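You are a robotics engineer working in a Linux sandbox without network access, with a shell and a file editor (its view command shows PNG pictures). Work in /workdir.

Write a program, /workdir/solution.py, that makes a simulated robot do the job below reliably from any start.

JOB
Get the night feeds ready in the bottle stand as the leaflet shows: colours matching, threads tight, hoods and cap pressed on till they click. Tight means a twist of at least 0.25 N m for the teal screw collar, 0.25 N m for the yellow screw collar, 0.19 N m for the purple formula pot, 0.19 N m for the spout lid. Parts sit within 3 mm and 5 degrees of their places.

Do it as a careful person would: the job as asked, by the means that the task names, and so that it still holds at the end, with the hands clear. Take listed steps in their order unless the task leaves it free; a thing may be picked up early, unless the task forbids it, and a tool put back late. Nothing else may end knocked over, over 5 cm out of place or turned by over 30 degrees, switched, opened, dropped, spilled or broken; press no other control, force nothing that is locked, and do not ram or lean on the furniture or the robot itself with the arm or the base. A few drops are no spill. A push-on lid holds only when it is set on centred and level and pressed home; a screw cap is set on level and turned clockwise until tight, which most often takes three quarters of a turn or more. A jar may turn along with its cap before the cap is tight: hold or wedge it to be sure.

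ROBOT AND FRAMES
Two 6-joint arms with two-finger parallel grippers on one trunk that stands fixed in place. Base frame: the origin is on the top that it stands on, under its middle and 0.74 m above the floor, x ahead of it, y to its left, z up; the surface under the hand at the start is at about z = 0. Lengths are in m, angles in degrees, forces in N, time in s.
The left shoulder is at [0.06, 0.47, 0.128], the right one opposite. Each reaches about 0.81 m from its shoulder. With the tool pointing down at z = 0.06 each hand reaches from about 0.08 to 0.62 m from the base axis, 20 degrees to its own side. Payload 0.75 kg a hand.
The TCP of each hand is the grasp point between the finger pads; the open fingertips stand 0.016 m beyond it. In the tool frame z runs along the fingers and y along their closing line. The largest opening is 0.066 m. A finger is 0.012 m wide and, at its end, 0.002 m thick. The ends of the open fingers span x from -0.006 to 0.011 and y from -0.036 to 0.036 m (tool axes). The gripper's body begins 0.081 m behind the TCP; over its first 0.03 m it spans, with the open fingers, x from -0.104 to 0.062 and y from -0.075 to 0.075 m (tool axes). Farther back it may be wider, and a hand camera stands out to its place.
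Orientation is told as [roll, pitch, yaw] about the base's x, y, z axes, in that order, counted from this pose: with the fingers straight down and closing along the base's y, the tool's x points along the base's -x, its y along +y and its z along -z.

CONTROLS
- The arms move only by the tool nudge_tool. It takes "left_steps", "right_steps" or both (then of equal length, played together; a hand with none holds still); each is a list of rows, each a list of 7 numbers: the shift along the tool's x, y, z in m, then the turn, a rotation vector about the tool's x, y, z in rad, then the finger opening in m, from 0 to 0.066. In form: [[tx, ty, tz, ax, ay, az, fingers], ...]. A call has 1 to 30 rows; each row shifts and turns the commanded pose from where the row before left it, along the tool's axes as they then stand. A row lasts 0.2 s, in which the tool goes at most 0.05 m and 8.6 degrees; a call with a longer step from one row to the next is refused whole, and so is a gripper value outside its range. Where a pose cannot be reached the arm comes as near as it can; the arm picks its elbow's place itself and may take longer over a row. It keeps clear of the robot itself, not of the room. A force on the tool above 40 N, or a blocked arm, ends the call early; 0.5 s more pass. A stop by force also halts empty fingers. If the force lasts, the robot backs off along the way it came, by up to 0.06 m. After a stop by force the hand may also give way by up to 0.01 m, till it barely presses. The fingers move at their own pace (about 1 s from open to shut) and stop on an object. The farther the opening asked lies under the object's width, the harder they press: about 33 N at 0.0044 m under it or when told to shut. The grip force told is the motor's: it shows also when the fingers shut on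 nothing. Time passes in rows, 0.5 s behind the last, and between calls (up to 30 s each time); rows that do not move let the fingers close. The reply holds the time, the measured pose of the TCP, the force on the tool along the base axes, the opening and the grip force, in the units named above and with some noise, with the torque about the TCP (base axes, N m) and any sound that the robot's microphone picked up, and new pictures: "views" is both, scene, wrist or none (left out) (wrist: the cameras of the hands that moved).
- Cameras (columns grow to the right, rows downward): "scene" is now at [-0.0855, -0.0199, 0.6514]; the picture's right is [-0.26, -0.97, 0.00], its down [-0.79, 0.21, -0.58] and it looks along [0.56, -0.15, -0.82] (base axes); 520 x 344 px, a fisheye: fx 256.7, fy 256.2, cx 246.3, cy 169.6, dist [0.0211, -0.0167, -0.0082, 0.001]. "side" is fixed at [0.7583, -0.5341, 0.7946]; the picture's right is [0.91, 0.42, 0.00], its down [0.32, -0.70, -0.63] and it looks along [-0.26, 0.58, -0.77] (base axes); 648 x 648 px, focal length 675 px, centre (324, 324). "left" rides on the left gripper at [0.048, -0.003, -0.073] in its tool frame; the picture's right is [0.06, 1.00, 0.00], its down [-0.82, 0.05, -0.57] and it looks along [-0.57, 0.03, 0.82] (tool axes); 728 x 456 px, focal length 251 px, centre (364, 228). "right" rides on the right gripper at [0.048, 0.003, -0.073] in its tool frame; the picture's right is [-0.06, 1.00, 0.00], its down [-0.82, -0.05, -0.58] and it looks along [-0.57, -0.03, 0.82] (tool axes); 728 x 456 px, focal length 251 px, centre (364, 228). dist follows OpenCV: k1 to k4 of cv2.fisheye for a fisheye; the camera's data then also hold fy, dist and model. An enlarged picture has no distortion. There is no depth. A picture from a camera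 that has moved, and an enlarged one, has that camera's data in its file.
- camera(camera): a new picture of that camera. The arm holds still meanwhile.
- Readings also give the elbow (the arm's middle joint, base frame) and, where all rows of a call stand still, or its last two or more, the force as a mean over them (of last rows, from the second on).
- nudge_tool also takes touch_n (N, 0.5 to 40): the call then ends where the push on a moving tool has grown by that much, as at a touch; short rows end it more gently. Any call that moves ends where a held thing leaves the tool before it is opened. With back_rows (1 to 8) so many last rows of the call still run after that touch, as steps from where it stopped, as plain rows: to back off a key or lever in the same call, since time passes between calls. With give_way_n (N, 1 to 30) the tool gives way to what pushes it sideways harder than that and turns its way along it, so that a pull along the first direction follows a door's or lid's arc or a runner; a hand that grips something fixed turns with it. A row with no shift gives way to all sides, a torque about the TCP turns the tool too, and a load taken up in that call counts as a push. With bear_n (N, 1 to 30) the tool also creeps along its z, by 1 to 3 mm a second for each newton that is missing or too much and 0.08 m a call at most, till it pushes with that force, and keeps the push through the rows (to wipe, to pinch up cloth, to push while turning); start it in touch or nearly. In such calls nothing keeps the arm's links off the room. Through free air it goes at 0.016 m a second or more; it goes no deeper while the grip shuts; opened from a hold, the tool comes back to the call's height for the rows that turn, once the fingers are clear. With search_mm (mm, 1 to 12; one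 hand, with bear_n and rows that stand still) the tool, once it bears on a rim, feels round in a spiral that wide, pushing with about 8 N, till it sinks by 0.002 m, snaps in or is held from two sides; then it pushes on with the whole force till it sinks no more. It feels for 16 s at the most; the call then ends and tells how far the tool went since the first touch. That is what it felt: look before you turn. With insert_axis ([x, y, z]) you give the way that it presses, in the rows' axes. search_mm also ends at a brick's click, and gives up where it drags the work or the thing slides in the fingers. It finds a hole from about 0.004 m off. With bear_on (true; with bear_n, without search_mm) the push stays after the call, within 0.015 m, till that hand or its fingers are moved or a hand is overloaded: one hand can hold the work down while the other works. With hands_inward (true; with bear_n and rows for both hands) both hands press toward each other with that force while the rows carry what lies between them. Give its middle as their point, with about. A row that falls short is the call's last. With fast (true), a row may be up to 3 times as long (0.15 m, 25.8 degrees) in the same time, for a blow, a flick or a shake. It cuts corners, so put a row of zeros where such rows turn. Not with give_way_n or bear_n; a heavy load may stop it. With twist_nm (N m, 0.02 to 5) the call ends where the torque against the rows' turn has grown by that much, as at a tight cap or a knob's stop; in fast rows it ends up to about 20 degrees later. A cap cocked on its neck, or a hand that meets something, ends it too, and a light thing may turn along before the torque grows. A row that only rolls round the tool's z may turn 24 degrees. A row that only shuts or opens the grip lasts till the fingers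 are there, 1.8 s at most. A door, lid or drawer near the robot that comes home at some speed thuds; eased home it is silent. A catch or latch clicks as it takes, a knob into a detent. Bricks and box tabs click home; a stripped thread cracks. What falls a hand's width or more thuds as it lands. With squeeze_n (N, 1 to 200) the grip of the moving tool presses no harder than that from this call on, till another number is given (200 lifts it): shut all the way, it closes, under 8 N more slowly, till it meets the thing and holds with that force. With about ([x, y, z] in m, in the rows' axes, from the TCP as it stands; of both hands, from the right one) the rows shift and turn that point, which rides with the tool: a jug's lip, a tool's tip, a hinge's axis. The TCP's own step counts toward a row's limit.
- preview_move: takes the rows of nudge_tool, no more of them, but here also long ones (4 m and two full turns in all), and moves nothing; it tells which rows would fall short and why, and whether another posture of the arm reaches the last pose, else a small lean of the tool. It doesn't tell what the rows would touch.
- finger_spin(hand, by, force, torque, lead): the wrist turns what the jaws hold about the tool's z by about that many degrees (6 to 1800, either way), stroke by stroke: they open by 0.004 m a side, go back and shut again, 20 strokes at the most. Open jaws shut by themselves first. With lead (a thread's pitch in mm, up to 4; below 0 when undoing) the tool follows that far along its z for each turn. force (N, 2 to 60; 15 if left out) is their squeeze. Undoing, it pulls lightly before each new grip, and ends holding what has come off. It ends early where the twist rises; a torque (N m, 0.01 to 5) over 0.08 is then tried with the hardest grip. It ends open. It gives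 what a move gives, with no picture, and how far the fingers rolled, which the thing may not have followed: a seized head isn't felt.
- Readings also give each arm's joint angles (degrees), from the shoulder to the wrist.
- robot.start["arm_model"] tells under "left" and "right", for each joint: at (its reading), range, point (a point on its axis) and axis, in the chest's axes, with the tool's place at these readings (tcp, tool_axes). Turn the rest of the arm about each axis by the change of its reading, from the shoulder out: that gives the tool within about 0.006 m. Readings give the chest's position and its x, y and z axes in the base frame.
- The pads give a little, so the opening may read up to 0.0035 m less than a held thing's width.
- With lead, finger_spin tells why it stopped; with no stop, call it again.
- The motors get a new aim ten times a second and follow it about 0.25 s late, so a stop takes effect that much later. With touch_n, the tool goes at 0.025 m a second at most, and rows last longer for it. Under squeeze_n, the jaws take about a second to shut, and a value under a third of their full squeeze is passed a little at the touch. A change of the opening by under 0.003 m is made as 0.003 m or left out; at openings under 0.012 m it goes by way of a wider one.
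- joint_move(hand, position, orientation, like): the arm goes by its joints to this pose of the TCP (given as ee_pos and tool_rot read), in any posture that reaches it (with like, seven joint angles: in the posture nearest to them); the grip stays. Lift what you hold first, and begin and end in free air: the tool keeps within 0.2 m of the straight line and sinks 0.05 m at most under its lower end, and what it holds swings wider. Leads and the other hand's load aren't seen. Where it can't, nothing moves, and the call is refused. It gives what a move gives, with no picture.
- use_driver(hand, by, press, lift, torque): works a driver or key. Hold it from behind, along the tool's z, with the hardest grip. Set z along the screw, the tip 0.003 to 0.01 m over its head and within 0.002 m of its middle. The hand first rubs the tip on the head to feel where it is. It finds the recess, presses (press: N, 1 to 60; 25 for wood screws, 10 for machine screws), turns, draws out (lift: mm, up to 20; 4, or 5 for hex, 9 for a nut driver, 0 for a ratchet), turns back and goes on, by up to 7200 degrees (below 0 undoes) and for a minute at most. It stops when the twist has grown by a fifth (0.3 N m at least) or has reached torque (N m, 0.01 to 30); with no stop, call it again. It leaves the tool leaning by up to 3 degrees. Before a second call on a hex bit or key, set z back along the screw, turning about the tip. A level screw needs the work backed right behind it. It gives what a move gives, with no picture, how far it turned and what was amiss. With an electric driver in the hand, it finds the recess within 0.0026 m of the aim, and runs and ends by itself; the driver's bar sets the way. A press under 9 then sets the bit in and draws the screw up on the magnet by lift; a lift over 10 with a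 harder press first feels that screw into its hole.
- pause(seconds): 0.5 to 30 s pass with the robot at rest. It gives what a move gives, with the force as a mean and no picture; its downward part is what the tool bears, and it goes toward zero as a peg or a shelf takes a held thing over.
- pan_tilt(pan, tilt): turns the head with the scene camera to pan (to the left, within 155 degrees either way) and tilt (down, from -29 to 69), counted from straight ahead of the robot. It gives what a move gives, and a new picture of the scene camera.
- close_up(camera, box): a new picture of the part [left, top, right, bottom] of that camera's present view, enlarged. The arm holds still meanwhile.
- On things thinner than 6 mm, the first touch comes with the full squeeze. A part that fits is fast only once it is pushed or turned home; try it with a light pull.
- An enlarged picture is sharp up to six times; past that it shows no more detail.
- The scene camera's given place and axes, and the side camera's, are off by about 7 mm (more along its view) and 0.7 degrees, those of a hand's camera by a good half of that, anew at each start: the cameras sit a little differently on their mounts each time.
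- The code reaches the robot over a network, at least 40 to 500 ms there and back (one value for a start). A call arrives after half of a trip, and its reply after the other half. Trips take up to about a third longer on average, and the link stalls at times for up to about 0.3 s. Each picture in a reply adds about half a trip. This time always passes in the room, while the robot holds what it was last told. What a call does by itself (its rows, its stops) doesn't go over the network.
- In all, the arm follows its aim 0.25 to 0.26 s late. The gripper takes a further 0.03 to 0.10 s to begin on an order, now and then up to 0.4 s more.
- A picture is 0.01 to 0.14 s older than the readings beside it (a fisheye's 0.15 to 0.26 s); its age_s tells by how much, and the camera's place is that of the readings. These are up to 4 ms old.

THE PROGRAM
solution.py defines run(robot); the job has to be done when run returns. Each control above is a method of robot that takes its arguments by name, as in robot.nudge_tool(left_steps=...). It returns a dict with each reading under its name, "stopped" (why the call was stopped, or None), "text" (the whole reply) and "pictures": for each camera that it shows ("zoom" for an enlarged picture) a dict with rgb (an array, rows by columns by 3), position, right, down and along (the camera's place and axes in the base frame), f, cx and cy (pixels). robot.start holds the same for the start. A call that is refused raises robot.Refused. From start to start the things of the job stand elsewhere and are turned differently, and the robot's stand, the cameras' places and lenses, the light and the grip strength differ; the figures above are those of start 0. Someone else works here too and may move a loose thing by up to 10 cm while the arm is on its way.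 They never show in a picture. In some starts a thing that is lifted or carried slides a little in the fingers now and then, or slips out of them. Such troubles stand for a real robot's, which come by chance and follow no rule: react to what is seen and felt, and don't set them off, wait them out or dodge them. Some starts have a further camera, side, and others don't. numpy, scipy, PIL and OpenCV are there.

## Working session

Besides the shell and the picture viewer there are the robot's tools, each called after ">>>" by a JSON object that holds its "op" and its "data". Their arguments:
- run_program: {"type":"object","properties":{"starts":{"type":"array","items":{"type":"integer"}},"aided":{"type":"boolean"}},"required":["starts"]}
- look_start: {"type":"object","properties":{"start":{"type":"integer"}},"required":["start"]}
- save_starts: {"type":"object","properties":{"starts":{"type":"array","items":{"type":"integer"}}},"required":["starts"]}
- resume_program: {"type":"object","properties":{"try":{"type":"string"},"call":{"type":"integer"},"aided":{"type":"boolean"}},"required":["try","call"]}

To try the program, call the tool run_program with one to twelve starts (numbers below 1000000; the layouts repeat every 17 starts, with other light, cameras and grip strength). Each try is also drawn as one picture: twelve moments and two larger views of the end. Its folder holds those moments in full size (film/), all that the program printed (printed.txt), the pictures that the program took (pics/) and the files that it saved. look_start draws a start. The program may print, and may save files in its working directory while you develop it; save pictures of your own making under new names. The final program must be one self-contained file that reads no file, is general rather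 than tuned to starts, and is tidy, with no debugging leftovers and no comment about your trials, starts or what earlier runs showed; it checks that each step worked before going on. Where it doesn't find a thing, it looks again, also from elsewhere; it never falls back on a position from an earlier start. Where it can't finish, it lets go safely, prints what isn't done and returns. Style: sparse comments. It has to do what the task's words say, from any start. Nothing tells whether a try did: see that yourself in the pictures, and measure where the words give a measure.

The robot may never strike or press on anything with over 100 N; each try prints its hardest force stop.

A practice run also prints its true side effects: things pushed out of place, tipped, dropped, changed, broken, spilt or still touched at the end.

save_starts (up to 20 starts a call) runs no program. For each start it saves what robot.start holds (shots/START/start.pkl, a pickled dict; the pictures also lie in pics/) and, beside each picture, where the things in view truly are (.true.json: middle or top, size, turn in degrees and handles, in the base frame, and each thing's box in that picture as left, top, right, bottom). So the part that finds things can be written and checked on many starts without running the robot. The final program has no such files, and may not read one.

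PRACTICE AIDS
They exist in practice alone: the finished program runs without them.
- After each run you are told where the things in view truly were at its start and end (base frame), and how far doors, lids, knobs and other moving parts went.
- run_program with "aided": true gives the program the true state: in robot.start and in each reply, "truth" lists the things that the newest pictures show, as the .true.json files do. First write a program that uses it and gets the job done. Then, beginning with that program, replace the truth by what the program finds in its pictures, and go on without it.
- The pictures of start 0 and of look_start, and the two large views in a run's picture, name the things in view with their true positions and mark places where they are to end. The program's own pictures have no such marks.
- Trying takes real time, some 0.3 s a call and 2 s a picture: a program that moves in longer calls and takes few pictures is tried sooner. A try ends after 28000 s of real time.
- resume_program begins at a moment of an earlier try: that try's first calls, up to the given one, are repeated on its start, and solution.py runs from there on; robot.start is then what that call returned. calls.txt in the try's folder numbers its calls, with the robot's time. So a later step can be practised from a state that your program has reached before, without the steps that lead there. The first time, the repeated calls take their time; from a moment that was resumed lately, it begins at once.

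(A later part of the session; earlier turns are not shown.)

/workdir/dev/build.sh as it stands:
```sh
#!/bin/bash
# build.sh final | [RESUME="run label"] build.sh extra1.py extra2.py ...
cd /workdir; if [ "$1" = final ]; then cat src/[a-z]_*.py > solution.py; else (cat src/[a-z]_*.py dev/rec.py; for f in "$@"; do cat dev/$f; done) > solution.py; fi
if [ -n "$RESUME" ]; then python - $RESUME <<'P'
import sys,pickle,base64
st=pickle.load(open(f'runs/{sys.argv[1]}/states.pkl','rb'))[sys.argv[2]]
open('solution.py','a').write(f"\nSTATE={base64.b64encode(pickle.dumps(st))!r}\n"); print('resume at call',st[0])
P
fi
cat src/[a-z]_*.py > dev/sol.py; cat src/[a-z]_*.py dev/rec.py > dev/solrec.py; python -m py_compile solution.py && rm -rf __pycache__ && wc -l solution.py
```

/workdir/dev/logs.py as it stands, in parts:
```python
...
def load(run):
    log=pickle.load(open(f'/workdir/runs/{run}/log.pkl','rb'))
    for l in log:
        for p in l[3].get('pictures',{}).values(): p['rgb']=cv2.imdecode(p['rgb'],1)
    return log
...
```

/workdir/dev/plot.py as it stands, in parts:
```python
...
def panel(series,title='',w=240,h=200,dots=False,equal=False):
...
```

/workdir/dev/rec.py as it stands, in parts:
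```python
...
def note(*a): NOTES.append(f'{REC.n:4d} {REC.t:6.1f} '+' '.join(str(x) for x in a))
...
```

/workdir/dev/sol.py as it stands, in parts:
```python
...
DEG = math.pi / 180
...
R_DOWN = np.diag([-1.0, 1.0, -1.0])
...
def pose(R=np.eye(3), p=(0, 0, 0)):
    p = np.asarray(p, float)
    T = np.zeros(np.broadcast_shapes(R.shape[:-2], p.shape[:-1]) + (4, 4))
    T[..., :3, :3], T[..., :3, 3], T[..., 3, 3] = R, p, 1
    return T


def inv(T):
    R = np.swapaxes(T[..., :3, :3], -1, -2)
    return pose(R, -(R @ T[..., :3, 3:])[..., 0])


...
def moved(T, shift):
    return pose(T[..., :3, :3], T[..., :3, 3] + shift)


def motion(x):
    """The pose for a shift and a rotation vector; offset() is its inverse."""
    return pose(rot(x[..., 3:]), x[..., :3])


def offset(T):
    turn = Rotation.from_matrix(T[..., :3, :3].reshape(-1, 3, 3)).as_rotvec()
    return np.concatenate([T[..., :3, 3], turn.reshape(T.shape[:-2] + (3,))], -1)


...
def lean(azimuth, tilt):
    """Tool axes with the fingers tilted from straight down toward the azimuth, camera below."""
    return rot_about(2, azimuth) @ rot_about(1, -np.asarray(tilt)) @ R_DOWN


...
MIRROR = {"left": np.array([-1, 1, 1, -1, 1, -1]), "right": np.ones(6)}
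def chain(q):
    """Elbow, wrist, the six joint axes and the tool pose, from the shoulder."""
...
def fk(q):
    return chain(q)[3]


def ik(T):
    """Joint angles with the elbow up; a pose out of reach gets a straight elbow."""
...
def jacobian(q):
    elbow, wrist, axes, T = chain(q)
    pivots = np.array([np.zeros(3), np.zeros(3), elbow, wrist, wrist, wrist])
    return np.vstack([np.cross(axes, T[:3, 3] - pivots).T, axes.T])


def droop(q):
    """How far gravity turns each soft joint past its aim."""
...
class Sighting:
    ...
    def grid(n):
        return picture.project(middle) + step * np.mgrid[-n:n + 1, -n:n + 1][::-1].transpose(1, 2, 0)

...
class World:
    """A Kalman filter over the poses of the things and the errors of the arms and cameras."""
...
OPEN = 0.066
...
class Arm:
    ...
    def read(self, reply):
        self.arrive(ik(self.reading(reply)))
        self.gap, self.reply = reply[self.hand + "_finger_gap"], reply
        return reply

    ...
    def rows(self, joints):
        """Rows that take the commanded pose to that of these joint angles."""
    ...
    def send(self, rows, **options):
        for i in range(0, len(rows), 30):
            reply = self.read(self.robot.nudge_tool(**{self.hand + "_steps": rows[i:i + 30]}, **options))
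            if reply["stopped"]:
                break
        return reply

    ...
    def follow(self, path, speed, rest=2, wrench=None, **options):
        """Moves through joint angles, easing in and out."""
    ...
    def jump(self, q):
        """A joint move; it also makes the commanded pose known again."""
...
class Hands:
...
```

```bash
cd /workdir/dev && cat > j.py <<'E'
from sol import *
import pickle
np.set_printoptions(precision=2,suppress=True,linewidth=200)
SH={'left':np.array([.06,.47,.128]),'right':np.array([.06,-.47,.128])}
def reading(r,h):
    R=Rotation.from_euler('xyz',r[h+'_tool_rot'],degrees=True).as_matrix(); return pose(R@R_DOWN,r[h+'_ee_pos']-SH[h])
def series(run,h,aim=None):
    log=pickle.load(open(f'/workdir/runs/{run}/log.pkl','rb')); out=[]
    for n,name,kw,r,_ in log:
        if 'refused' in r: continue
        if name=='joint_move' and kw['hand']==h:
            aim=pose(Rotation.from_euler('xyz',kw['orientation'],degrees=True).as_matrix()@R_DOWN,np.array(kw['position'])-SH[h]); path=[ik(aim)]
        elif name=='nudge_tool' and h+'_steps' in kw and aim is not None:
            path=[]
            for row in kw[h+'_steps']: aim=aim@motion(np.array(row[:6])); path.append(ik(aim))
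        elif name=='pause' and aim is not None: path=[ik(aim)]
        else: continue
        q=ik(reading(r,h)); f=np.r_[r.get(h+'_mean force',r[h+'_ft_force']),r[h+'_wrist_torque']]
        out.append(dict(n=n,t=r['time_s'],aim=ik(aim),q=q,tau=jacobian(q).T@f,f=f,path=np.array(path),mean=h+'_mean force' in r,stopped=r['stopped']))
    return out
if __name__=='__main__':
    from plot import *
    P=[]
    S=[s for run in('011_start32','011_start15') for h in('right','left') for s in series(run,h) if s['mean']]
    E=np.array([s['aim']-s['q']+droop(s['q']) for s in S]); Tq=np.array([s['tau'] for s in S])
    for j in range(6):
        P.append(panel([(E[:,j]/DEG,Tq[:,j])],f'tau{j} v lag',w=330,h=260,dots=True)); print(j,np.polyfit(E[:,j],Tq[:,j],1))
    S=series('011_start32','right'); 
    for j in range(6):
        dq=np.array([b['q'][j]-a['q'][j] for a,b in zip(S,S[1:])])/DEG; e=np.array([s['aim'][j]-s['q'][j]+droop(s['q'])[j] for s in S[1:]])/DEG
        P.append(panel([(np.sign(dq)*np.log10(1+np.abs(dq)*20),e)],f'lag{j} v slog dq',w=330,h=260,dots=True))
    grid(P,3,'m.png')
    for a,b in zip(S,S[1:]):
        if 27<b['n']<45 or 55<b['n']<68: print(b['n'],len(b['path']),'daim',(b['aim']-a['aim'])/DEG,'dq',(b['q']-a['q'])/DEG,'lag',(b['aim']-b['q']+droop(b['q']))/DEG)
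E
python j.py
```

```text
0 [-34.78  -0.05]
1 [-32.62   0.16]
2 [-172.03    0.35]
3 [-14.58   0.03]
4 [56.85  0.03]
5 [-4.16  0.01]
28 23 daim [ 10.01  47.31 -70.88  36.74  22.69 -61.95] dq [ 10.41  46.12 -70.01  36.26  22.56 -61.71] lag [-0.05  0.99 -1.09  0.22  0.29 -0.08]
30 3 daim [-0.48 -2.18  0.55  0.3  -0.17 -0.42] dq [-0.28 -0.65  0.02  0.26 -0.25 -0.27] lag [-0.24 -0.54 -0.56  0.26  0.37 -0.23]
31 4 daim [-0.03  1.94 -0.07  0.15 -0.05  0.06] dq [-0.06  0.26  0.08  0.5  -0.4  -0.37] lag [-0.22  1.14 -0.71 -0.09  0.73  0.21]
32 3 daim [-0.03  0.23 -0.2  -0.15  0.35  0.21] dq [-0.01  0.4  -0.12 -0.29  0.58  0.18] lag [-0.23  0.97 -0.8   0.05  0.49  0.24]
33 3 daim [ 0.   -1.89 -0.1   0.09  0.05  0.  ] dq [ 0.01  0.   -0.72 -0.08  0.49  0.42] lag [-0.24 -0.93 -0.18  0.23  0.04 -0.17]
34 4 daim [ 0.04 -0.05  2.46  0.23 -1.53 -0.48] dq [-0.02 -0.19  1.46  0.17 -1.14 -0.22] lag [-0.18 -0.79  0.81  0.28 -0.34 -0.43]
36 3 daim [ 0.56  1.97  0.19  0.02 -0.22 -0.14] dq [ 0.24  0.37  0.91  0.17 -0.62 -0.35] lag [ 0.13  0.81  0.09  0.14  0.05 -0.22]
37 4 daim [-0.6  -1.76 -1.27  0.21  0.6  -0.39] dq [-0.11 -0.18 -0.29  0.11  0.41 -0.16] lag [-0.37 -0.77 -0.89  0.24  0.24 -0.46]
38 3 daim [-0.13  1.72 -0.33  0.08 -0.37 -0.24] dq [-0.23  0.13 -0.47  0.47 -0.36 -0.56] lag [-0.26  0.83 -0.74 -0.14  0.22 -0.13]
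39 3 daim [ 0.49 -0.   -0.04 -0.16  0.33  0.04] dq [ 0.02  0.1  -0.16 -0.33  0.06 -0.04] lag [ 0.21  0.73 -0.63  0.03  0.49 -0.05]
40 8 daim [-0.03  0.58  5.    1.14 -4.4  -1.53] dq [ 0.01  0.3   3.96  1.07 -3.82 -1.57] lag [ 0.17  1.01  0.41  0.1  -0.09 -0.01]
42 1 daim [0. 0. 0. 0. 0. 0.] dq [-0.02 -0.02  0.08  0.09  0.08 -0.08] lag [ 0.19  1.03  0.33  0.01 -0.17  0.08]
43 8 daim [ -1.88 -10.7    6.39   0.48   3.59  -0.94] dq [-1.42 -8.87  5.97  0.39  3.56 -0.83] lag [-0.28 -0.9   0.75  0.1  -0.14 -0.03]
57 4 daim [ 0.03 -2.07  0.25 -0.17 -0.12 -0.03] dq [ 0.05 -0.77 -0.09 -0.02 -0.26 -0.13] lag [ 0.31 -0.58 -0.37 -0.34  0.38 -0.01]
58 4 daim [ 0.04  1.9  -0.1  -0.12  0.23 -0.09] dq [ 0.13  0.56  0.   -0.39  0.5   0.1 ] lag [ 0.23  0.77 -0.48 -0.06  0.1  -0.21]
59 3 daim [-0.57  0.   -0.11  0.4  -0.47 -0.03] dq [-0.14  0.13 -0.11  0.18 -0.6  -0.17] lag [-0.2   0.65 -0.48  0.16  0.23 -0.07]
60 3 daim [ 0.53 -1.61 -0.02  0.01  0.34  0.29] dq [ 0.2  -0.49  0.12 -0.15  0.15  0.17] lag [ 0.12 -0.47 -0.61  0.31  0.42  0.05]
61 12 daim [ -0.57  -0.48  18.4    1.13 -14.86  -2.6 ] dq [ -0.26  -1.65  17.67   1.43 -14.65  -2.35] lag [-0.19  0.69  0.12  0.01  0.21 -0.2 ]
63 4 daim [ 0.39  0.01 -1.44 -0.21  0.27  0.04] dq [ 0.01  0.06 -0.57 -0.05  0.1  -0.09] lag [ 0.2   0.65 -0.75 -0.14  0.38 -0.07]
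64 3 daim [ 0.01 -1.28 -0.21  0.04  0.05 -0.1 ] dq [ 0.02 -0.02 -0.96 -0.02  0.57 -0.14] lag [ 0.19 -0.61 -0.01 -0.08 -0.14 -0.02]
65 3 daim [-0.43 -0.    1.26  0.36 -0.13 -0.31] dq [ 0.03 -0.01  1.04 -0.02 -0.73 -0.05] lag [-0.27 -0.6   0.22  0.3   0.45 -0.28]
66 3 daim [-0.04 -0.   -1.03  0.15  0.19  0.05] dq [-0.05 -0.02 -0.83  0.19  0.78 -0.17] lag [-0.26 -0.59  0.02  0.26 -0.14 -0.06]
67 6 daim [-0.06  1.55  2.74  0.43 -2.15 -0.71] dq [-0.17  0.34  2.09  0.8  -2.41 -0.8 ] lag [-0.15  0.63  0.67 -0.11  0.13  0.03]
```

View /workdir/dev/m.png

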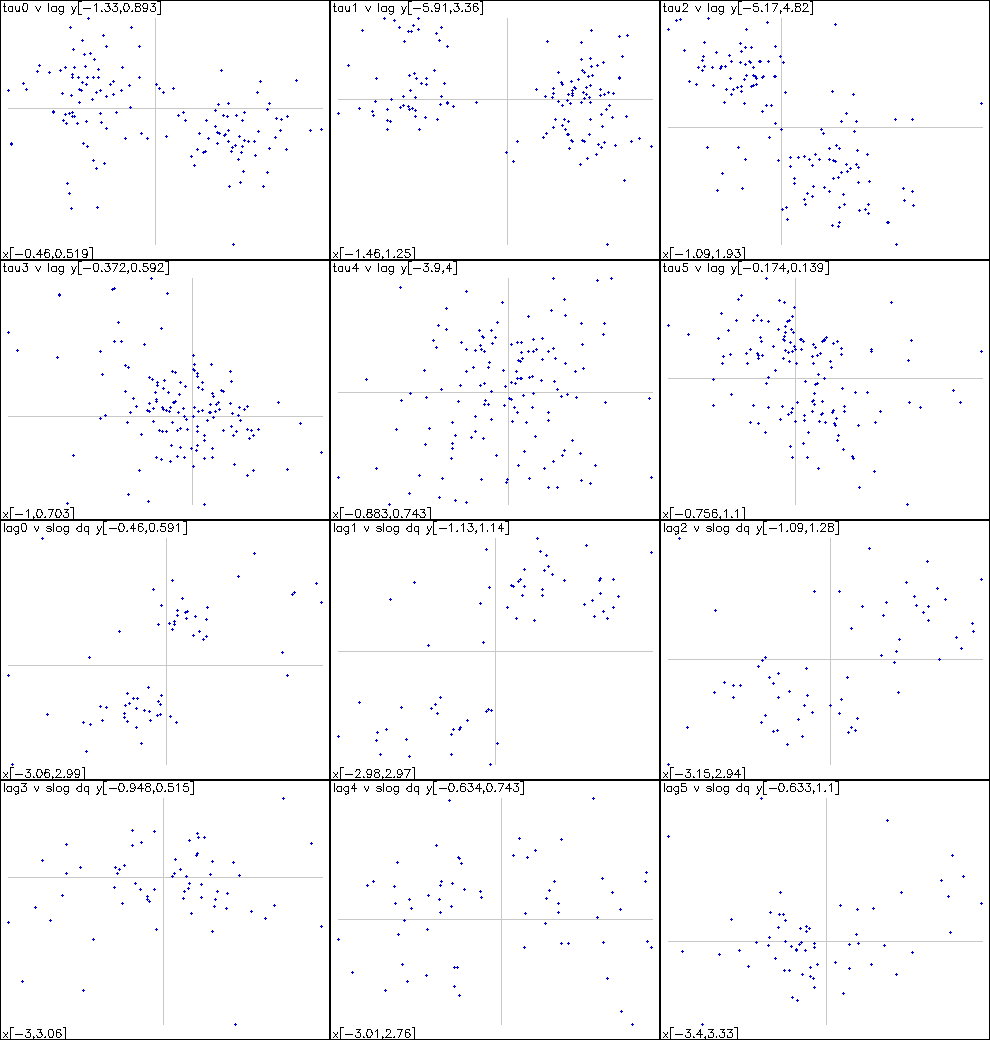

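```bash
cd /workdir/dev && cat > j2.py <<'E'
from j import *
import glob
for run in ('011_start32','011_start15'):
    log=pickle.load(open(f'/workdir/runs/{run}/log.pkl','rb'))
    for h in ('right','left'):
        def told(p):
            u,_,vt=np.linalg.svd(np.array([p['right'],p['down'],p['along']],float).T); return pose(u@vt,p['position']-SH[h])
        nominal=inv(reading(log[0][3],h))@told(log[0][3]['pictures'][h])
        A=[];B=[];N=[];EL=[]
        for a,b in zip(log,log[1:]):
            if a[1]=='nudge_tool' and b[1]=='camera' and b[2]['camera']==h:
                r=a[3]; qj=np.delete(r[h+'_joint angles'],2)*MIRROR[h]*DEG; qr=ik(reading(r,h)); C=told(b[3]['pictures'][h])
                N.append(offset(inv(fk(qj))@C@inv(nominal))); A.append(qr-qj); B.append(ik(C@inv(nominal))-qj); EL.append(chain(qj)[0]+SH[h]-r[h+'_elbow'])
        A,B,N,EL=map(np.array,(A,B,N,EL))
        if len(A)>5:
            print(run,h,len(A)); print(' reading-joints',A.mean(0)/DEG,A.std(0)/DEG); print(' cam-joints',B.mean(0)/DEG,B.std(0)/DEG); print(' cam pose',N.mean(0)*[1e3,1e3,1e3,57,57,57],N.std(0)*[1e3,1e3,1e3,57,57,57],'elbow',EL.mean(0)*1e3,EL.std(0)*1e3)
print(b[3].get('pictures'), {k:v for k,v in log[10][3]['pictures']['left'].items() if k!='rgb'})
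log=pickle.load(open(f'/workdir/runs/011_start32/log.pkl','rb'))
for l in log[20:60:2]:
    if l[1]=='nudge_tool': print(l[0],l[3]['left_joint angles'],l[3]['left_ee_pos'],l[3]['left_tool_rot'],l[3]['left_elbow'],l[3]['left_ft_force'],l[3]['left_wrist_torque'],l[3]['chest position'])
E
python j2.py | cut -c1-400 | grep -v rgb
```

```text
011_start32 right 26
 reading-joints [-0.   -0.01  0.    0.   -0.05  0.03] [0.04 0.04 0.08 0.06 0.08 0.07]
 cam-joints [ 0.   -0.04  0.07  0.04 -0.08 -0.02] [0.04 0.05 0.07 0.11 0.05 0.11]
 cam pose [-0.03  0.1  -0.13 -0.06 -0.08 -0.01] [0.32 0.35 0.26 0.04 0.05 0.05] elbow [ 0.02 -0.02 -0.07] [0.35 0.41 0.35]
011_start32 left 17
 reading-joints [-0.   -0.    0.01 -0.05 -0.03 -0.02] [0.04 0.04 0.05 0.08 0.05 0.12]
 cam-joints [ 0.01 -0.11  0.19 -0.08 -0.12  0.02] [0.03 0.06 0.13 0.12 0.08 0.12]
 cam pose [ 0.21  0.01 -0.3  -0.01 -0.06 -0.07] [0.37 0.35 0.29 0.03 0.05 0.04] elbow [ 0.18  0.09 -0.12] [0.23 0.34 0.3 ]
011_start15 right 22
 reading-joints [-0.   -0.    0.03 -0.03 -0.06  0.06] [0.03 0.05 0.07 0.07 0.06 0.07]
 cam-joints [-0.04 -0.06  0.14  0.04 -0.08  0.02] [0.06 0.07 0.12 0.08 0.09 0.09]
 cam pose [ 0.37 -0.31 -0.05 -0.01 -0.04  0.07] [0.26 0.31 0.33 0.04 0.04 0.04] elbow [ 0.04 -0.1  -0.02] [0.28 0.23 0.27]
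26 [-15.2, -15.4, 0.0, 96.8, 0.0, 88.9, 0.0] [0.3574, 0.5504, 0.2808] [0.0, -9.7, 15.2] [0.0379, 0.4638, 0.4328] [1.4, 1.4, 0.5] [0.02, -0.03, -0.08] [0.0002, -0.0, 0.1277]
28 [-15.2, -15.4, 0.0, 96.8, 0.0, 88.9, 0.0] [0.3572, 0.5504, 0.2809] [0.0, -9.7, 15.2] [0.0379, 0.4638, 0.4328] [1.3, 0.8, -0.5] [-0.03, 0.0, -0.04] [0.0002, -0.0, 0.1277]
30 [-15.2, -15.4, 0.0, 96.8, 0.0, 88.9, 0.0] [0.3572, 0.5504, 0.281] [0.0, -9.7, 15.2] [0.0379, 0.4638, 0.4328] [1.7, -0.1, 0.5] [0.01, 0.01, -0.09] [0.0002, -0.0, 0.1277]
32 [-15.2, -15.5, 0.0, 96.8, 0.0, 88.9, 0.0] [0.3571, 0.5505, 0.281] [0.0, -9.8, 15.2] [0.0379, 0.4638, 0.4328] [2.6, 1.2, -0.2] [-0.05, -0.01, -0.06] [0.0002, -0.0, 0.1277]
34 [-15.2, -15.5, 0.0, 96.9, 0.0, 88.9, 0.0] [0.3571, 0.5505, 0.2811] [0.0, -9.8, 15.3] [0.0379, 0.4638, 0.4328] [0.9, 1.0, -0.4] [0.0, -0.01, -0.05] [0.0002, -0.0, 0.1277]
36 [-15.2, -15.5, 0.0, 96.9, 0.0, 88.9, 0.0] [0.3571, 0.5505, 0.2811] [0.0, -9.8, 15.3] [0.0379, 0.4638, 0.4328] [2.1, -0.2, 0.8] [-0.02, 0.0, -0.04] [0.0002, -0.0, 0.1277]
38 [-15.2, -15.5, 0.0, 96.9, 0.0, 88.9, 0.0] [0.357, 0.5505, 0.2812] [0.0, -9.8, 15.3] [0.0379, 0.4638, 0.4328] [0.6, 0.0, 0.6] [0.01, -0.01, -0.03] [0.0002, -0.0, 0.1277]
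40 [-15.2, -15.5, 0.0, 96.9, 0.0, 88.9, 0.0] [0.357, 0.5505, 0.2812] [0.0, -9.8, 15.3] [0.0379, 0.4638, 0.4328] [1.5, 1.0, 0.8] [0.03, -0.02, -0.06] [0.0002, -0.0, 0.1277]
42 [-15.2, -15.5, 0.0, 96.9, 0.0, 88.9, 0.0] [0.3567, 0.5507, 0.2814] [0.0, -9.8, 15.3] [0.0379, 0.4638, 0.4328] [1.3, 0.3, 0.6] [-0.01, 0.0, -0.04] [0.0002, -0.0, 0.1277]
52 [-15.2, -15.6, 0.0, 96.9, 0.0, 88.9, 0.1] [0.3566, 0.5508, 0.2816] [0.0, -9.8, 15.3] [0.0379, 0.4638, 0.4328] [1.4, 0.4, -0.3] [0.01, -0.04, -0.03] [0.0002, -0.0, 0.1277]
58 [-15.2, -15.6, 0.0, 96.9, 0.0, 88.9, 0.1] [0.3565, 0.5508, 0.2817] [0.0, -9.8, 15.4] [0.0379, 0.4638, 0.4328] [0.5, -0.1, -0.1] [-0.03, -0.03, -0.05] [0.0002, -0.0, 0.1277]
```

```bash
cd /workdir && cat > dev/x3.py <<'E'
def main(robot):
    world=World(); H=Hands(robot,world); a=H.arms[1]
    q=ik(moved(pose(lean(.75,35*DEG),(.53,-.03,.2)),-a.shoulder))
    a.follow([q],.15,rest=0); a.jump(q); c=q-droop(q); Z=[[0,0,0,0,0,0,OPEN]]
    def go(d,n=1,rest=2,tag=''):
        nonlocal c
        d=np.array(d,float)*DEG; rows=[]
        for i in range(n): c=c+d/n; rows+=a.rows(c)
        a.send(rows+Z*rest); note(tag,np.array2string((c-q)/DEG,precision=2),np.array2string((a.q-c-droop(a.q))/DEG,precision=2),a.reply.get('right_mean force'),a.reply['right_wrist_torque'])
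    go([1,2,2,1,1,1],4,4,'init')
    for i in range(4): go([0,-1.2,0,0,0,0],1,tag='A'); go([0,1.2,0,0,0,0],1,tag='A')
    for i in range(2): go([0,-1.2,0,0,0,0],6,tag='A6'); go([0,1.2,0,0,0,0],6,tag='A6')
    for j,s in((4,.1),(5,.15),(3,.15),(0,.04),(1,.04),(2,.06)):
        for i in range(10): go(np.eye(6)[j]*s,tag=f'B{j}')
    for i in range(8):
        c=c+np.array([0,-1.2 if i%2==0 else 1.2,0,0,0,0])*DEG; a.jump(c+droop(c)); a.send(Z*2)
        note('J',np.array2string((c-q)/DEG,precision=2),np.array2string((a.q-c-droop(a.q))/DEG,precision=2),a.reply.get('right_mean force'),a.reply['right_wrist_torque'])
E
dev/build.sh x3.py
```

```text
1451 solution.py
```

>>> {"op": "run_program", "data": {"starts": [15]}}

```text
start 15: the program ran to its end; ended at 129 s after 92 calls; force stops 0; side effects: none; picture: runs/012_start15/film.png
truly, at the start (base frame, m): bottle stand middle [0.529, 0.058, 0.018], turned 90.0 degrees; teal feeding bottle middle [0.432, -0.312, 0.054], turned 82.0 degrees; vent tube middle [0.598, -0.254, 0.045], turned -8.0 degrees; silicone teat middle [0.52, -0.243, 0.024], turned -8.0 degrees; yellow feeding bottle middle [0.443, -0.232, 0.054], turned 122.0 degrees; vent tube middle [0.609, -0.174, 0.045], turned -8.0 degrees; silicone teat middle [0.469, -0.144, 0.024], turned -69.0 degrees; pink formula pot middle [0.548, -0.328, 0.025], turned 82.0 degrees; teal screw collar middle [0.604, 0.264, 0.014], turned 3.0 degrees; teal bottle hood middle [0.448, 0.256, 0.031], turned 3.0 degrees; yellow screw collar middle [0.6, 0.344, 0.014], turned 3.0 degrees; yellow bottle hood middle [0.444, 0.336, 0.031], turned 3.0 degrees; purple formula pot middle [0.448, 0.416, 0.029], turned 93.0 degrees; spout lid middle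 [0.557, 0.422, 0.023], turned 93.0 degrees; spout cap middle [0.524, 0.3, 0.012], turned 3.0 degrees; night feed leaflet middle [0.182, -0.045, 0.133], turned 96.0 degrees
truly, at the end (base frame, m): bottle stand middle [0.529, 0.058, 0.018], turned 90.0 degrees; teal feeding bottle middle [0.432, -0.312, 0.054], turned 82.0 degrees; vent tube middle [0.598, -0.254, 0.045], turned -8.0 degrees; silicone teat middle [0.52, -0.243, 0.024], turned -8.0 degrees; yellow feeding bottle middle [0.443, -0.232, 0.054], turned 122.0 degrees; vent tube middle [0.609, -0.174, 0.045], turned -8.0 degrees; silicone teat middle [0.469, -0.144, 0.024], turned -69.0 degrees; pink formula pot middle [0.548, -0.328, 0.025], turned 82.0 degrees; teal screw collar middle [0.604, 0.264, 0.014], turned 3.0 degrees; teal bottle hood middle [0.448, 0.256, 0.031], turned 3.0 degrees; yellow screw collar middle [0.6, 0.344, 0.014], turned 3.0 degrees; yellow bottle hood middle [0.444, 0.336, 0.031], turned 3.0 degrees; purple formula pot middle [0.448, 0.416, 0.029], turned 93.0 degrees; spout lid middle [0.557, 0.422, 0.023], turned 93.0 degrees; spout cap middle [0.524, 0.3, 0.012], turned 3.0 degrees; silicone mat middle [0.529, 0.058, 0.002], turned 90.0 degrees
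```

```bash
cd /workdir && cut -c6-150 runs/012_start15/notes.txt | sed 's/  */ /g'
```

```text
 11.2 init [1. 0.62 1.4 1. 0.78 1. ] [-0.08 -0.94 0.36 -0.29 -0.72 0.12] [3.1, 2.73, 3.76] [-0.12, 0.04, 0.09]
 12.6 A [ 1. -0.58 1.4 1. 0.78 1. ] [-0.05 0.18 0.44 -0.13 -0.33 0.17] [1.47, 0.55, -1.08] [-0.11, 0.12, 0.07]
 13.9 A [1. 0.62 1.4 1. 0.78 1. ] [-0. -0.91 0.27 -0.44 -0.46 0.26] [1.39, 0.7, 2.45] [0.05, 0.0, 0.06]
 15.2 A [ 1. -0.58 1.4 1. 0.78 1. ] [ 0.02 0.16 0.53 0.06 -0.61 0.13] [6.71, 6.4, 0.83] [-0.08, 0.14, 0.04]
 16.6 A [1. 0.62 1.4 1. 0.78 1. ] [ 0.02 -0.96 0.74 -0.11 -0.89 0.12] [4.81, 4.62, 3.97] [-0.07, 0.17, 0.09]
 18.0 A [ 1. -0.58 1.4 1. 0.78 1. ] [ 0.05 0.34 0.52 -0.29 -0.37 0.15] [6.53, 5.91, 0.01] [-0.13, -0.01, 0.08]
 19.3 A [1. 0.62 1.4 1. 0.78 1. ] [ 0.02 -0.92 0.64 -0.27 -0.42 0.13] [-2.87, -3.3, -0.62] [0.1, -0.05, 0.08]
 20.6 A [ 1. -0.58 1.4 1. 0.78 1. ] [ 0.07 0.21 0.41 -0.3 0.08 0.19] [-5.51, -5.62, -4.73] [0.1, -0.1, 0.09]
 22.0 A [1. 0.62 1.4 1. 0.78 1. ] [ 0.03 -0.96 0.28 -0.17 -0.13 0.08] [-3.65, -3.59, 0.35] [-0.19, 0.13, 0.03]
 24.4 A6 [ 1. -0.58 1.4 1. 0.78 1. ] [ 0.05 0.13 0.4 -0.19 -0.33 0.11] [5.28, 4.93, 0.75] [-0.1, 0.1, -0.02]
 26.7 A6 [1. 0.62 1.4 1. 0.78 1. ] [ 0.05 -0.85 0.54 -0.17 -0.1 0.11] [-8.83, -8.57, -2.79] [0.04, -0.15, 0.0]
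 29.0 A6 [ 1. -0.58 1.4 1. 0.78 1. ] [ 0.04 0.37 0.09 -0.18 -0.06 0.1 ] [4.65, 5.43, 0.25] [-0.07, 0.01, -0.03]
 31.3 A6 [1. 0.62 1.4 1. 0.78 1. ] [ 0.04 -0.74 0.14 -0.12 -0.01 0.16] [-4.82, -4.31, 0.15] [0.01, -0.16, 0.0]
 32.7 B4 [1. 0.62 1.4 1. 0.88 1. ] [ 0.04 -0.74 0.18 -0.11 -0.15 0.16] [-2.76, -2.13, 0.94] [-0.1, 0.0, -0.04]
 34.0 B4 [1. 0.62 1.4 1. 0.98 1. ] [ 0.04 -0.74 0.23 -0.11 -0.29 0.16] [-1.2, -0.68, 1.45] [-0.04, -0.01, 0.01]
 35.4 B4 [1. 0.62 1.4 1. 1.08 1. ] [ 0.04 -0.77 0.36 -0.11 -0.49 0.15] [-1.13, -0.84, 1.33] [-0.07, -0.03, 0.01]
 36.7 B4 [1. 0.62 1.4 1. 1.18 1. ] [ 0.04 -0.68 0.19 -0.11 -0.42 0.15] [-1.16, -0.82, 1.29] [-0.07, -0.03, 0.02]
 38.0 B4 [1. 0.62 1.4 1. 1.28 1. ] [ 0.04 -0.68 0.24 -0.11 -0.56 0.15] [-1.14, -1.02, 0.8] [-0.05, 0.02, 0.0]
 39.3 B4 [1. 0.62 1.4 1. 1.38 1. ] [ 0.02 -0.64 0.26 0.08 -0.13 0.16] [-8.46, -7.73, -2.12] [-0.07, 0.03, -0.06]
 40.7 B4 [1. 0.62 1.4 1. 1.48 1. ] [ 0.02 -0.62 0.22 0.09 -0.21 0.15] [-5.93, -5.36, -1.75] [-0.06, 0.01, -0.06]
 42.0 B4 [1. 0.62 1.4 1. 1.58 1. ] [ 0.01 -0.54 0.06 0.04 0.18 0.1 ] [-12.64, -12.33, -4.32] [0.12, -0.05, -0.05]
 43.4 B4 [1. 0.62 1.4 1. 1.68 1. ] [ 0.01 -0.59 0.17 0.04 -0.08 0.1 ] [-12.05, -11.31, -3.75] [0.12, -0.03, -0.02]
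 44.7 B4 [1. 0.62 1.4 1. 1.78 1. ] [-0. -0.55 0.07 0.05 -0.12 0.08] [-8.84, -8.47, -2.36] [0.04, 0.06, -0.02]
 46.0 B5 [1. 0.62 1.4 1. 1.78 1.15] [ 0. -0.5 -0.01 0.05 -0.09 -0.07] [-7.99, -7.67, -2.2] [0.05, 0.06, 0.02]
 47.4 B5 [1. 0.62 1.4 1. 1.78 1.3 ] [ 0. -0.5 -0.01 0.05 -0.09 -0.22] [-7.48, -7.41, -1.69] [0.06, 0.04, 0.0]
 48.7 B5 [1. 0.62 1.4 1. 1.78 1.45] [ 0. -0.46 -0.09 0.05 -0.05 -0.37] [-6.71, -6.8, -1.48] [0.02, 0.01, 0.0]
 50.0 B5 [1. 0.62 1.4 1. 1.78 1.6 ] [-0.02 -0.39 -0.24 -0. -0.19 -0.26] [2.93, 2.13, 2.89] [-0.06, 0.11, 0.06]
 51.4 B5 [1. 0.62 1.4 1. 1.78 1.75] [-0.02 -0.39 -0.19 -0.06 -0.23 -0.3 ] [1.19, 1.03, 1.43] [-0.04, 0.09, 0.09]
 52.7 B5 [1. 0.62 1.4 1. 1.78 1.9 ] [-0.02 -0.44 -0.19 0.02 0.41 -0.2 ] [-10.79, -10.57, -3.45] [0.1, -0.06, 0.06]
 54.0 B5 [1. 0.62 1.4 1. 1.78 2.05] [-0.01 -0.37 -0.33 -0.04 0.48 -0.23] [-12.77, -12.64, -4.26] [0.11, -0.07, 0.06]
 55.4 B5 [1. 0.62 1.4 1. 1.78 2.2 ] [-0.02 -0.34 -0.41 -0.15 0.42 0.01] [-7.0, -7.63, -1.54] [-0.17, 0.03, 0.02]
 56.7 B5 [1. 0.62 1.4 1. 1.78 2.35] [-0.02 -0.29 -0.52 -0.15 0.48 -0.14] [-6.89, -6.7, -1.56] [-0.18, 0.02, 0.03]
 58.0 B5 [1. 0.62 1.4 1. 1.78 2.5 ] [-0.01 -0.27 -0.53 -0.15 0.48 -0.28] [-6.15, -6.32, -1.34] [-0.16, 0.04, 0.04]
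 59.4 B3 [1. 0.62 1.4 1.15 1.78 2.5 ] [ 0. -0.31 -0.47 -0.31 0.34 -0.27] [-3.66, -3.74, -0.13] [-0.16, 0.09, 0.04]
 60.7 B3 [1. 0.62 1.4 1.3 1.78 2.5 ] [ 0.01 -0.19 -0.74 -0.12 0.78 -0.22] [-12.8, -12.56, -4.96] [0.02, -0.13, 0.02]
 62.1 B3 [1. 0.62 1.4 1.45 1.78 2.5 ] [ 0.01 -0.24 -0.63 -0.27 0.62 -0.22] [-11.72, -12.02, -3.89] [0.02, -0.12, 0.03]
 63.4 B3 [1. 0.62 1.4 1.6 1.78 2.5 ] [ 0.01 -0.2 -0.74 -0.42 0.68 -0.22] [-11.0, -10.65, -3.42] [-0.01, -0.05, 0.05]
 64.8 B3 [1. 0.62 1.4 1.75 1.78 2.5 ] [-0.02 -0.16 -0.75 0.21 0.31 -0.26] [1.74, 1.7, 2.34] [-0.18, 0.05, -0.02]
 66.1 B3 [1. 0.62 1.4 1.9 1.78 2.5 ] [-0.03 -0.19 -0.64 0.07 0.23 -0.27] [1.41, 1.83, 2.38] [-0.17, 0.06, -0.02]
 67.4 B3 [1. 0.62 1.4 2.05 1.78 2.5 ] [-0.02 -0.22 -0.55 -0.09 0.17 -0.27] [4.38, 3.96, 2.95] [-0.09, 0.06, 0.03]
 68.7 B3 [1. 0.62 1.4 2.2 1.78 2.5 ] [-0.01 -0.22 -0.53 -0.25 0.15 -0.25] [-2.83, -3.25, 0.04] [-0.03, -0.02, 0.05]
 70.1 B3 [1. 0.62 1.4 2.35 1.78 2.5 ] [-0.01 -0.06 -0.84 -0.05 0.37 -0.22] [0.74, 0.95, 1.34] [-0.06, -0.01, 0.04]
 71.4 B3 [1. 0.62 1.4 2.5 1.78 2.5 ] [ 0.01 -0.06 -0.85 -0.26 0.59 -0.25] [-7.46, -7.49, -2.48] [0.06, -0.13, 0.04]
 72.7 B0 [1.04 0.62 1.4 2.5 1.78 2.5 ] [-0.03 -0.04 -0.89 -0.27 0.61 -0.24] [-8.79, -8.2, -2.81] [0.01, -0.12, 0.02]
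 74.1 B0 [1.08 0.62 1.4 2.5 1.78 2.5 ] [-0.06 -0.09 -0.78 -0.27 0.45 -0.25] [-7.91, -7.73, -2.9] [0.04, -0.15, 0.03]
 75.4 B0 [1.12 0.62 1.4 2.5 1.78 2.5 ] [-0.13 -0.07 -0.81 -0.15 0.46 -0.33] [-7.28, -7.32, -2.37] [0.05, -0.11, 0.04]
 76.7 B0 [1.16 0.62 1.4 2.5 1.78 2.5 ] [-0.15 -0.06 -0.84 -0.21 0.47 -0.19] [-2.96, -3.68, -0.63] [-0.06, -0.01, 0.08]
 78.1 B0 [1.2 0.62 1.4 2.5 1.78 2.5 ] [-0.17 -0.06 -0.84 -0.22 0.47 -0.17] [-2.82, -3.52, -0.66] [-0.02, -0.03, 0.09]
 79.4 B0 [1.24 0.62 1.4 2.5 1.78 2.5 ] [-0.19 -0.04 -0.83 -0.29 0.43 -0.03] [3.58, 2.73, 2.51] [-0.1, 0.1, 0.06]
 80.8 B0 [1.28 0.62 1.4 2.5 1.78 2.5 ] [-0.2 -0.14 -0.59 -0.31 0.3 -0. ] [3.79, 2.9, 2.26] [-0.08, 0.11, 0.12]
 82.1 B0 [1.32 0.62 1.4 2.5 1.78 2.5 ] [-0.22 -0.14 -0.57 -0.31 0.28 0.01] [3.99, 2.53, 2.53] [-0.1, 0.15, 0.09]
 83.5 B0 [1.36 0.62 1.4 2.5 1.78 2.5 ] [-0.18 -0.12 -0.59 -0.3 0.27 -0.01] [-4.77, -5.26, -1.44] [0.04, -0.01, 0.14]
 84.8 B0 [1.4 0.62 1.4 2.5 1.78 2.5 ] [-0.21 -0.1 -0.63 -0.31 0.29 -0. ] [-4.59, -5.22, -1.37] [0.04, -0.02, 0.09]
 86.2 B1 [1.4 0.66 1.4 2.5 1.78 2.5 ] [-0.21 -0.12 -0.67 -0.31 0.31 0.01] [-4.32, -5.12, -1.4] [0.02, -0.05, 0.04]
 87.5 B1 [1.4 0.7 1.4 2.5 1.78 2.5 ] [-0.16 -0.16 -0.62 -0.34 0.26 0.06] [2.78, 1.89, 1.53] [-0.08, 0.14, 0.07]
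 88.8 B1 [1.4 0.74 1.4 2.5 1.78 2.5 ] [-0.14 -0.14 -0.74 -0.35 0.32 0.08] [1.32, 0.19, 1.66] [-0.13, 0.12, 0.09]
 90.2 B1 [1.4 0.78 1.4 2.5 1.78 2.5 ] [-0.13 -0.2 -0.65 -0.35 0.26 0.09] [0.84, 0.28, 1.57] [-0.11, 0.12, 0.07]
 91.5 B1 [1.4 0.82 1.4 2.5 1.78 2.5 ] [-0.12 -0.22 -0.67 -0.36 0.25 0.1 ] [0.5, -0.3, 1.29] [-0.09, 0.09, 0.1]
 92.9 B1 [1.4 0.86 1.4 2.5 1.78 2.5 ] [-0.11 -0.27 -0.63 -0.36 0.21 0.11] [0.84, -0.07, 1.56] [-0.11, 0.09, 0.06]
 94.2 B1 [1.4 0.9 1.4 2.5 1.78 2.5 ] [-0.09 -0.34 -0.55 -0.38 -0.03 0.12] [2.67, 1.8, 2.71] [-0.13, 0.12, 0.1]
 95.5 B1 [1.4 0.94 1.4 2.5 1.78 2.5 ] [-0.09 -0.41 -0.45 -0.38 -0.11 0.12] [3.19, 2.33, 2.55] [-0.11, 0.14, 0.06]
 96.9 B1 [1.4 0.98 1.4 2.5 1.78 2.5 ] [-0.08 -0.4 -0.53 -0.36 0.43 0.16] [-6.4, -6.9, -1.89] [0.05, -0.13, 0.08]
 98.3 B1 [1.4 1.02 1.4 2.5 1.78 2.5 ] [-0.07 -0.42 -0.55 -0.37 0.42 0.16] [-2.07, -2.6, 1.03] [-0.1, 0.07, 0.06]
 99.6 B2 [1.4 1.02 1.46 2.5 1.78 2.5 ] [-0.07 -0.47 -0.48 -0.37 0.25 0.16] [-3.33, -3.71, 0.55] [-0.15, 0.04, 0.04]
 101.0 B2 [1.4 1.02 1.52 2.5 1.78 2.5 ] [-0.04 -0.27 -0.88 -0.39 0.39 0.19] [0.29, -0.28, 2.23] [-0.16, 0.05, 0.06]
 102.3 B2 [1.4 1.02 1.58 2.5 1.78 2.5 ] [-0.04 -0.3 -0.83 -0.39 0.31 0.2 ] [0.67, 0.43, 1.96] [-0.13, 0.06, 0.09]
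 103.6 B2 [1.4 1.02 1.64 2.5 1.78 2.5 ] [-0.06 -0.35 -0.76 -0.27 0.02 0.11] [1.04, 0.13, 2.53] [-0.11, 0.04, 0.04]
 105.0 B2 [1.4 1.02 1.7 2.5 1.78 2.5 ] [-0.06 -0.27 -0.93 -0.27 0.15 0.12] [2.1, 1.78, 2.3] [-0.01, -0.09, 0.06]
 106.3 B2 [1.4 1.02 1.76 2.5 1.78 2.5 ] [-0.05 -0.3 -0.85 -0.27 0.05 0.12] [2.22, 1.63, 2.38] [0.01, -0.08, 0.06]
 107.7 B2 [1.4 1.02 1.82 2.5 1.78 2.5 ] [-0.04 -0.33 -0.81 -0.27 0.07 0.13] [2.0, 1.28, 2.32] [0.0, -0.08, 0.06]
 109.0 B2 [1.4 1.02 1.88 2.5 1.78 2.5 ] [-0.04 -0.35 -0.76 -0.27 -0.01 0.14] [1.61, 1.22, 2.87] [-0.09, 0.01, 0.05]
 110.4 B2 [1.4 1.02 1.94 2.5 1.78 2.5 ] [-0.05 -0.26 -0.92 -0.26 0.1 0.12] [-3.16, -3.84, 0.35] [0.03, -0.1, 0.03]
 111.7 B2 [1.4 1.02 2. 2.5 1.78 2.5 ] [-0.05 -0.19 -1.11 -0.26 0.25 0.13] [0.87, 0.52, 2.39] [-0.08, -0.02, 0.06]
 113.8 J [ 1.4 -0.18 2. 2.5 1.78 2.5 ] [-0. 0.86 -0.61 0.03 0.28 0.15] [12.84, 13.22, 2.14] [-0.13, 0.03, 0.01]
 115.9 J [1.4 1.02 2. 2.5 1.78 2.5 ] [ 0. -0.35 0.06 -0.17 -0.06 0.24] [-6.0, -6.1, -2.11] [0.14, -0.06, 0.02]
 118.0 J [ 1.4 -0.18 2. 2.5 1.78 2.5 ] [ 0.02 0.8 0.02 -0.19 -0.17 0.26] [8.8, 8.81, -0.25] [0.02, 0.05, 0.02]
 120.1 J [1.4 1.02 2. 2.5 1.78 2.5 ] [ 0.02 -0.38 -0.02 -0.19 -0.16 0.25] [3.84, 3.82, 2.54] [-0.15, 0.02, 0.01]
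 122.1 J [ 1.4 -0.18 2. 2.5 1.78 2.5 ] [ 0.03 0.77 -0.05 -0.13 0.24 0.18] [6.05, 5.41, -1.06] [-0.06, 0.14, 0.01]
 124.2 J [1.4 1.02 2. 2.5 1.78 2.5 ] [ 0.04 -0.45 -0.06 -0.2 0.05 0.29] [-5.78, -5.62, -1.78] [0.06, -0.11, 0.0]
 126.3 J [ 1.4 -0.18 2. 2.5 1.78 2.5 ] [ 0.02 0.63 0.13 0.03 -0.12 0.17] [8.27, 8.73, 0.2] [-0.06, -0.01, -0.07]
 128.4 J [1.4 1.02 2. 2.5 1.78 2.5 ] [-0. -0.5 0.05 -0.11 0.2 0.14] [-8.43, -8.64, -2.86] [0.1, -0.04, 0.01]
```

```bash
cd /workdir && cat > dev/x3.py <<'E'
def main(robot):
    world=World(); H=Hands(robot,world); a=H.arms[1]
    q=ik(moved(pose(lean(.75,35*DEG),(.53,-.03,.2)),-a.shoulder))
    a.follow([q],.15,rest=0); a.jump(q); c=q-droop(q); Z=[[0,0,0,0,0,0,OPEN]]
    def show(tag): note(tag,np.array2string((a.q-c-droop(a.q))/DEG,precision=2),np.array(a.reply.get('right_mean force',a.reply['right_ft_force']))[[0,2]])
    def go(d,n=1,rest=2,tag='',**k):
        nonlocal c
        d=np.array(d,float)*DEG; rows=[]
        for i in range(n): c=c+d/n; rows+=a.rows(c)
        a.send(rows+Z*rest,**k); show(tag)
    def jump(d,tag):
        nonlocal c
        c=c+np.array(d)*DEG; a.jump(c+droop(c)); a.read(robot.pause(seconds=.5)); show(tag)
    jump([1,2,2,1,1,1],'J')
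    for i in range(6): a.send(Z*3); show('zero')
    for i in range(6): jump([0,-1.2 if i%2==0 else 1.2,0,0,0,0],'Jflip')
    for i in range(8): jump([.1,.1,.1,.15,.15,.15],'Jstep')
    for tag,k in (('give',dict(give_way_n=30)),('touch',dict(touch_n=40)),('fast',dict(fast=True)),('twist',dict(twist_nm=5))):
        jump([0]*6,'J0')
        for i in range(9): go([.1,.1,.1,.15,.15,.15],tag=tag,**k)
E
dev/build.sh x3.py
```

```text
1454 solution.py
```

>>> {"op": "run_program", "data": {"starts": [15]}}

```text
start 15: the program ran to its end; ended at 107 s after 83 calls; force stops 0; side effects: none; picture: runs/013_start15/film.png
truly, at the start (base frame, m): bottle stand middle [0.529, 0.058, 0.018], turned 90.0 degrees; teal feeding bottle middle [0.432, -0.312, 0.054], turned 82.0 degrees; vent tube middle [0.598, -0.254, 0.045], turned -8.0 degrees; silicone teat middle [0.52, -0.243, 0.024], turned -8.0 degrees; yellow feeding bottle middle [0.443, -0.232, 0.054], turned 122.0 degrees; vent tube middle [0.609, -0.174, 0.045], turned -8.0 degrees; silicone teat middle [0.469, -0.144, 0.024], turned -69.0 degrees; pink formula pot middle [0.548, -0.328, 0.025], turned 82.0 degrees; teal screw collar middle [0.604, 0.264, 0.014], turned 3.0 degrees; teal bottle hood middle [0.448, 0.256, 0.031], turned 3.0 degrees; yellow screw collar middle [0.6, 0.344, 0.014], turned 3.0 degrees; yellow bottle hood middle [0.444, 0.336, 0.031], turned 3.0 degrees; purple formula pot middle [0.448, 0.416, 0.029], turned 93.0 degrees; spout lid middle [0.557, 0.422, 0.023], turned 93.0 degrees; spout cap middle [0.524, 0.3, 0.012], turned 3.0 degrees; night feed leaflet middle [0.182, -0.045, 0.133], turned 96.0 degrees
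truly, at the end (base frame, m): bottle stand middle [0.529, 0.058, 0.018], turned 90.0 degrees; teal feeding bottle middle [0.432, -0.312, 0.054], turned 82.0 degrees; vent tube middle [0.598, -0.254, 0.045], turned -8.0 degrees; silicone teat middle [0.52, -0.243, 0.024], turned -8.0 degrees; yellow feeding bottle middle [0.443, -0.232, 0.054], turned 122.0 degrees; vent tube middle [0.609, -0.174, 0.045], turned -8.0 degrees; silicone teat middle [0.469, -0.144, 0.024], turned -69.0 degrees; pink formula pot middle [0.548, -0.328, 0.025], turned 82.0 degrees; teal screw collar middle [0.604, 0.264, 0.014], turned 3.0 degrees; teal bottle hood middle [0.448, 0.256, 0.031], turned 3.0 degrees; yellow screw collar middle [0.6, 0.344, 0.014], turned 3.0 degrees; yellow bottle hood middle [0.444, 0.336, 0.031], turned 3.0 degrees; purple formula pot middle [0.448, 0.416, 0.029], turned 93.0 degrees; spout lid middle [0.557, 0.422, 0.023], turned 93.0 degrees; spout cap middle [0.524, 0.3, 0.012], turned 3.0 degrees; silicone mat middle [0.529, 0.058, 0.002], turned 90.0 degrees
```

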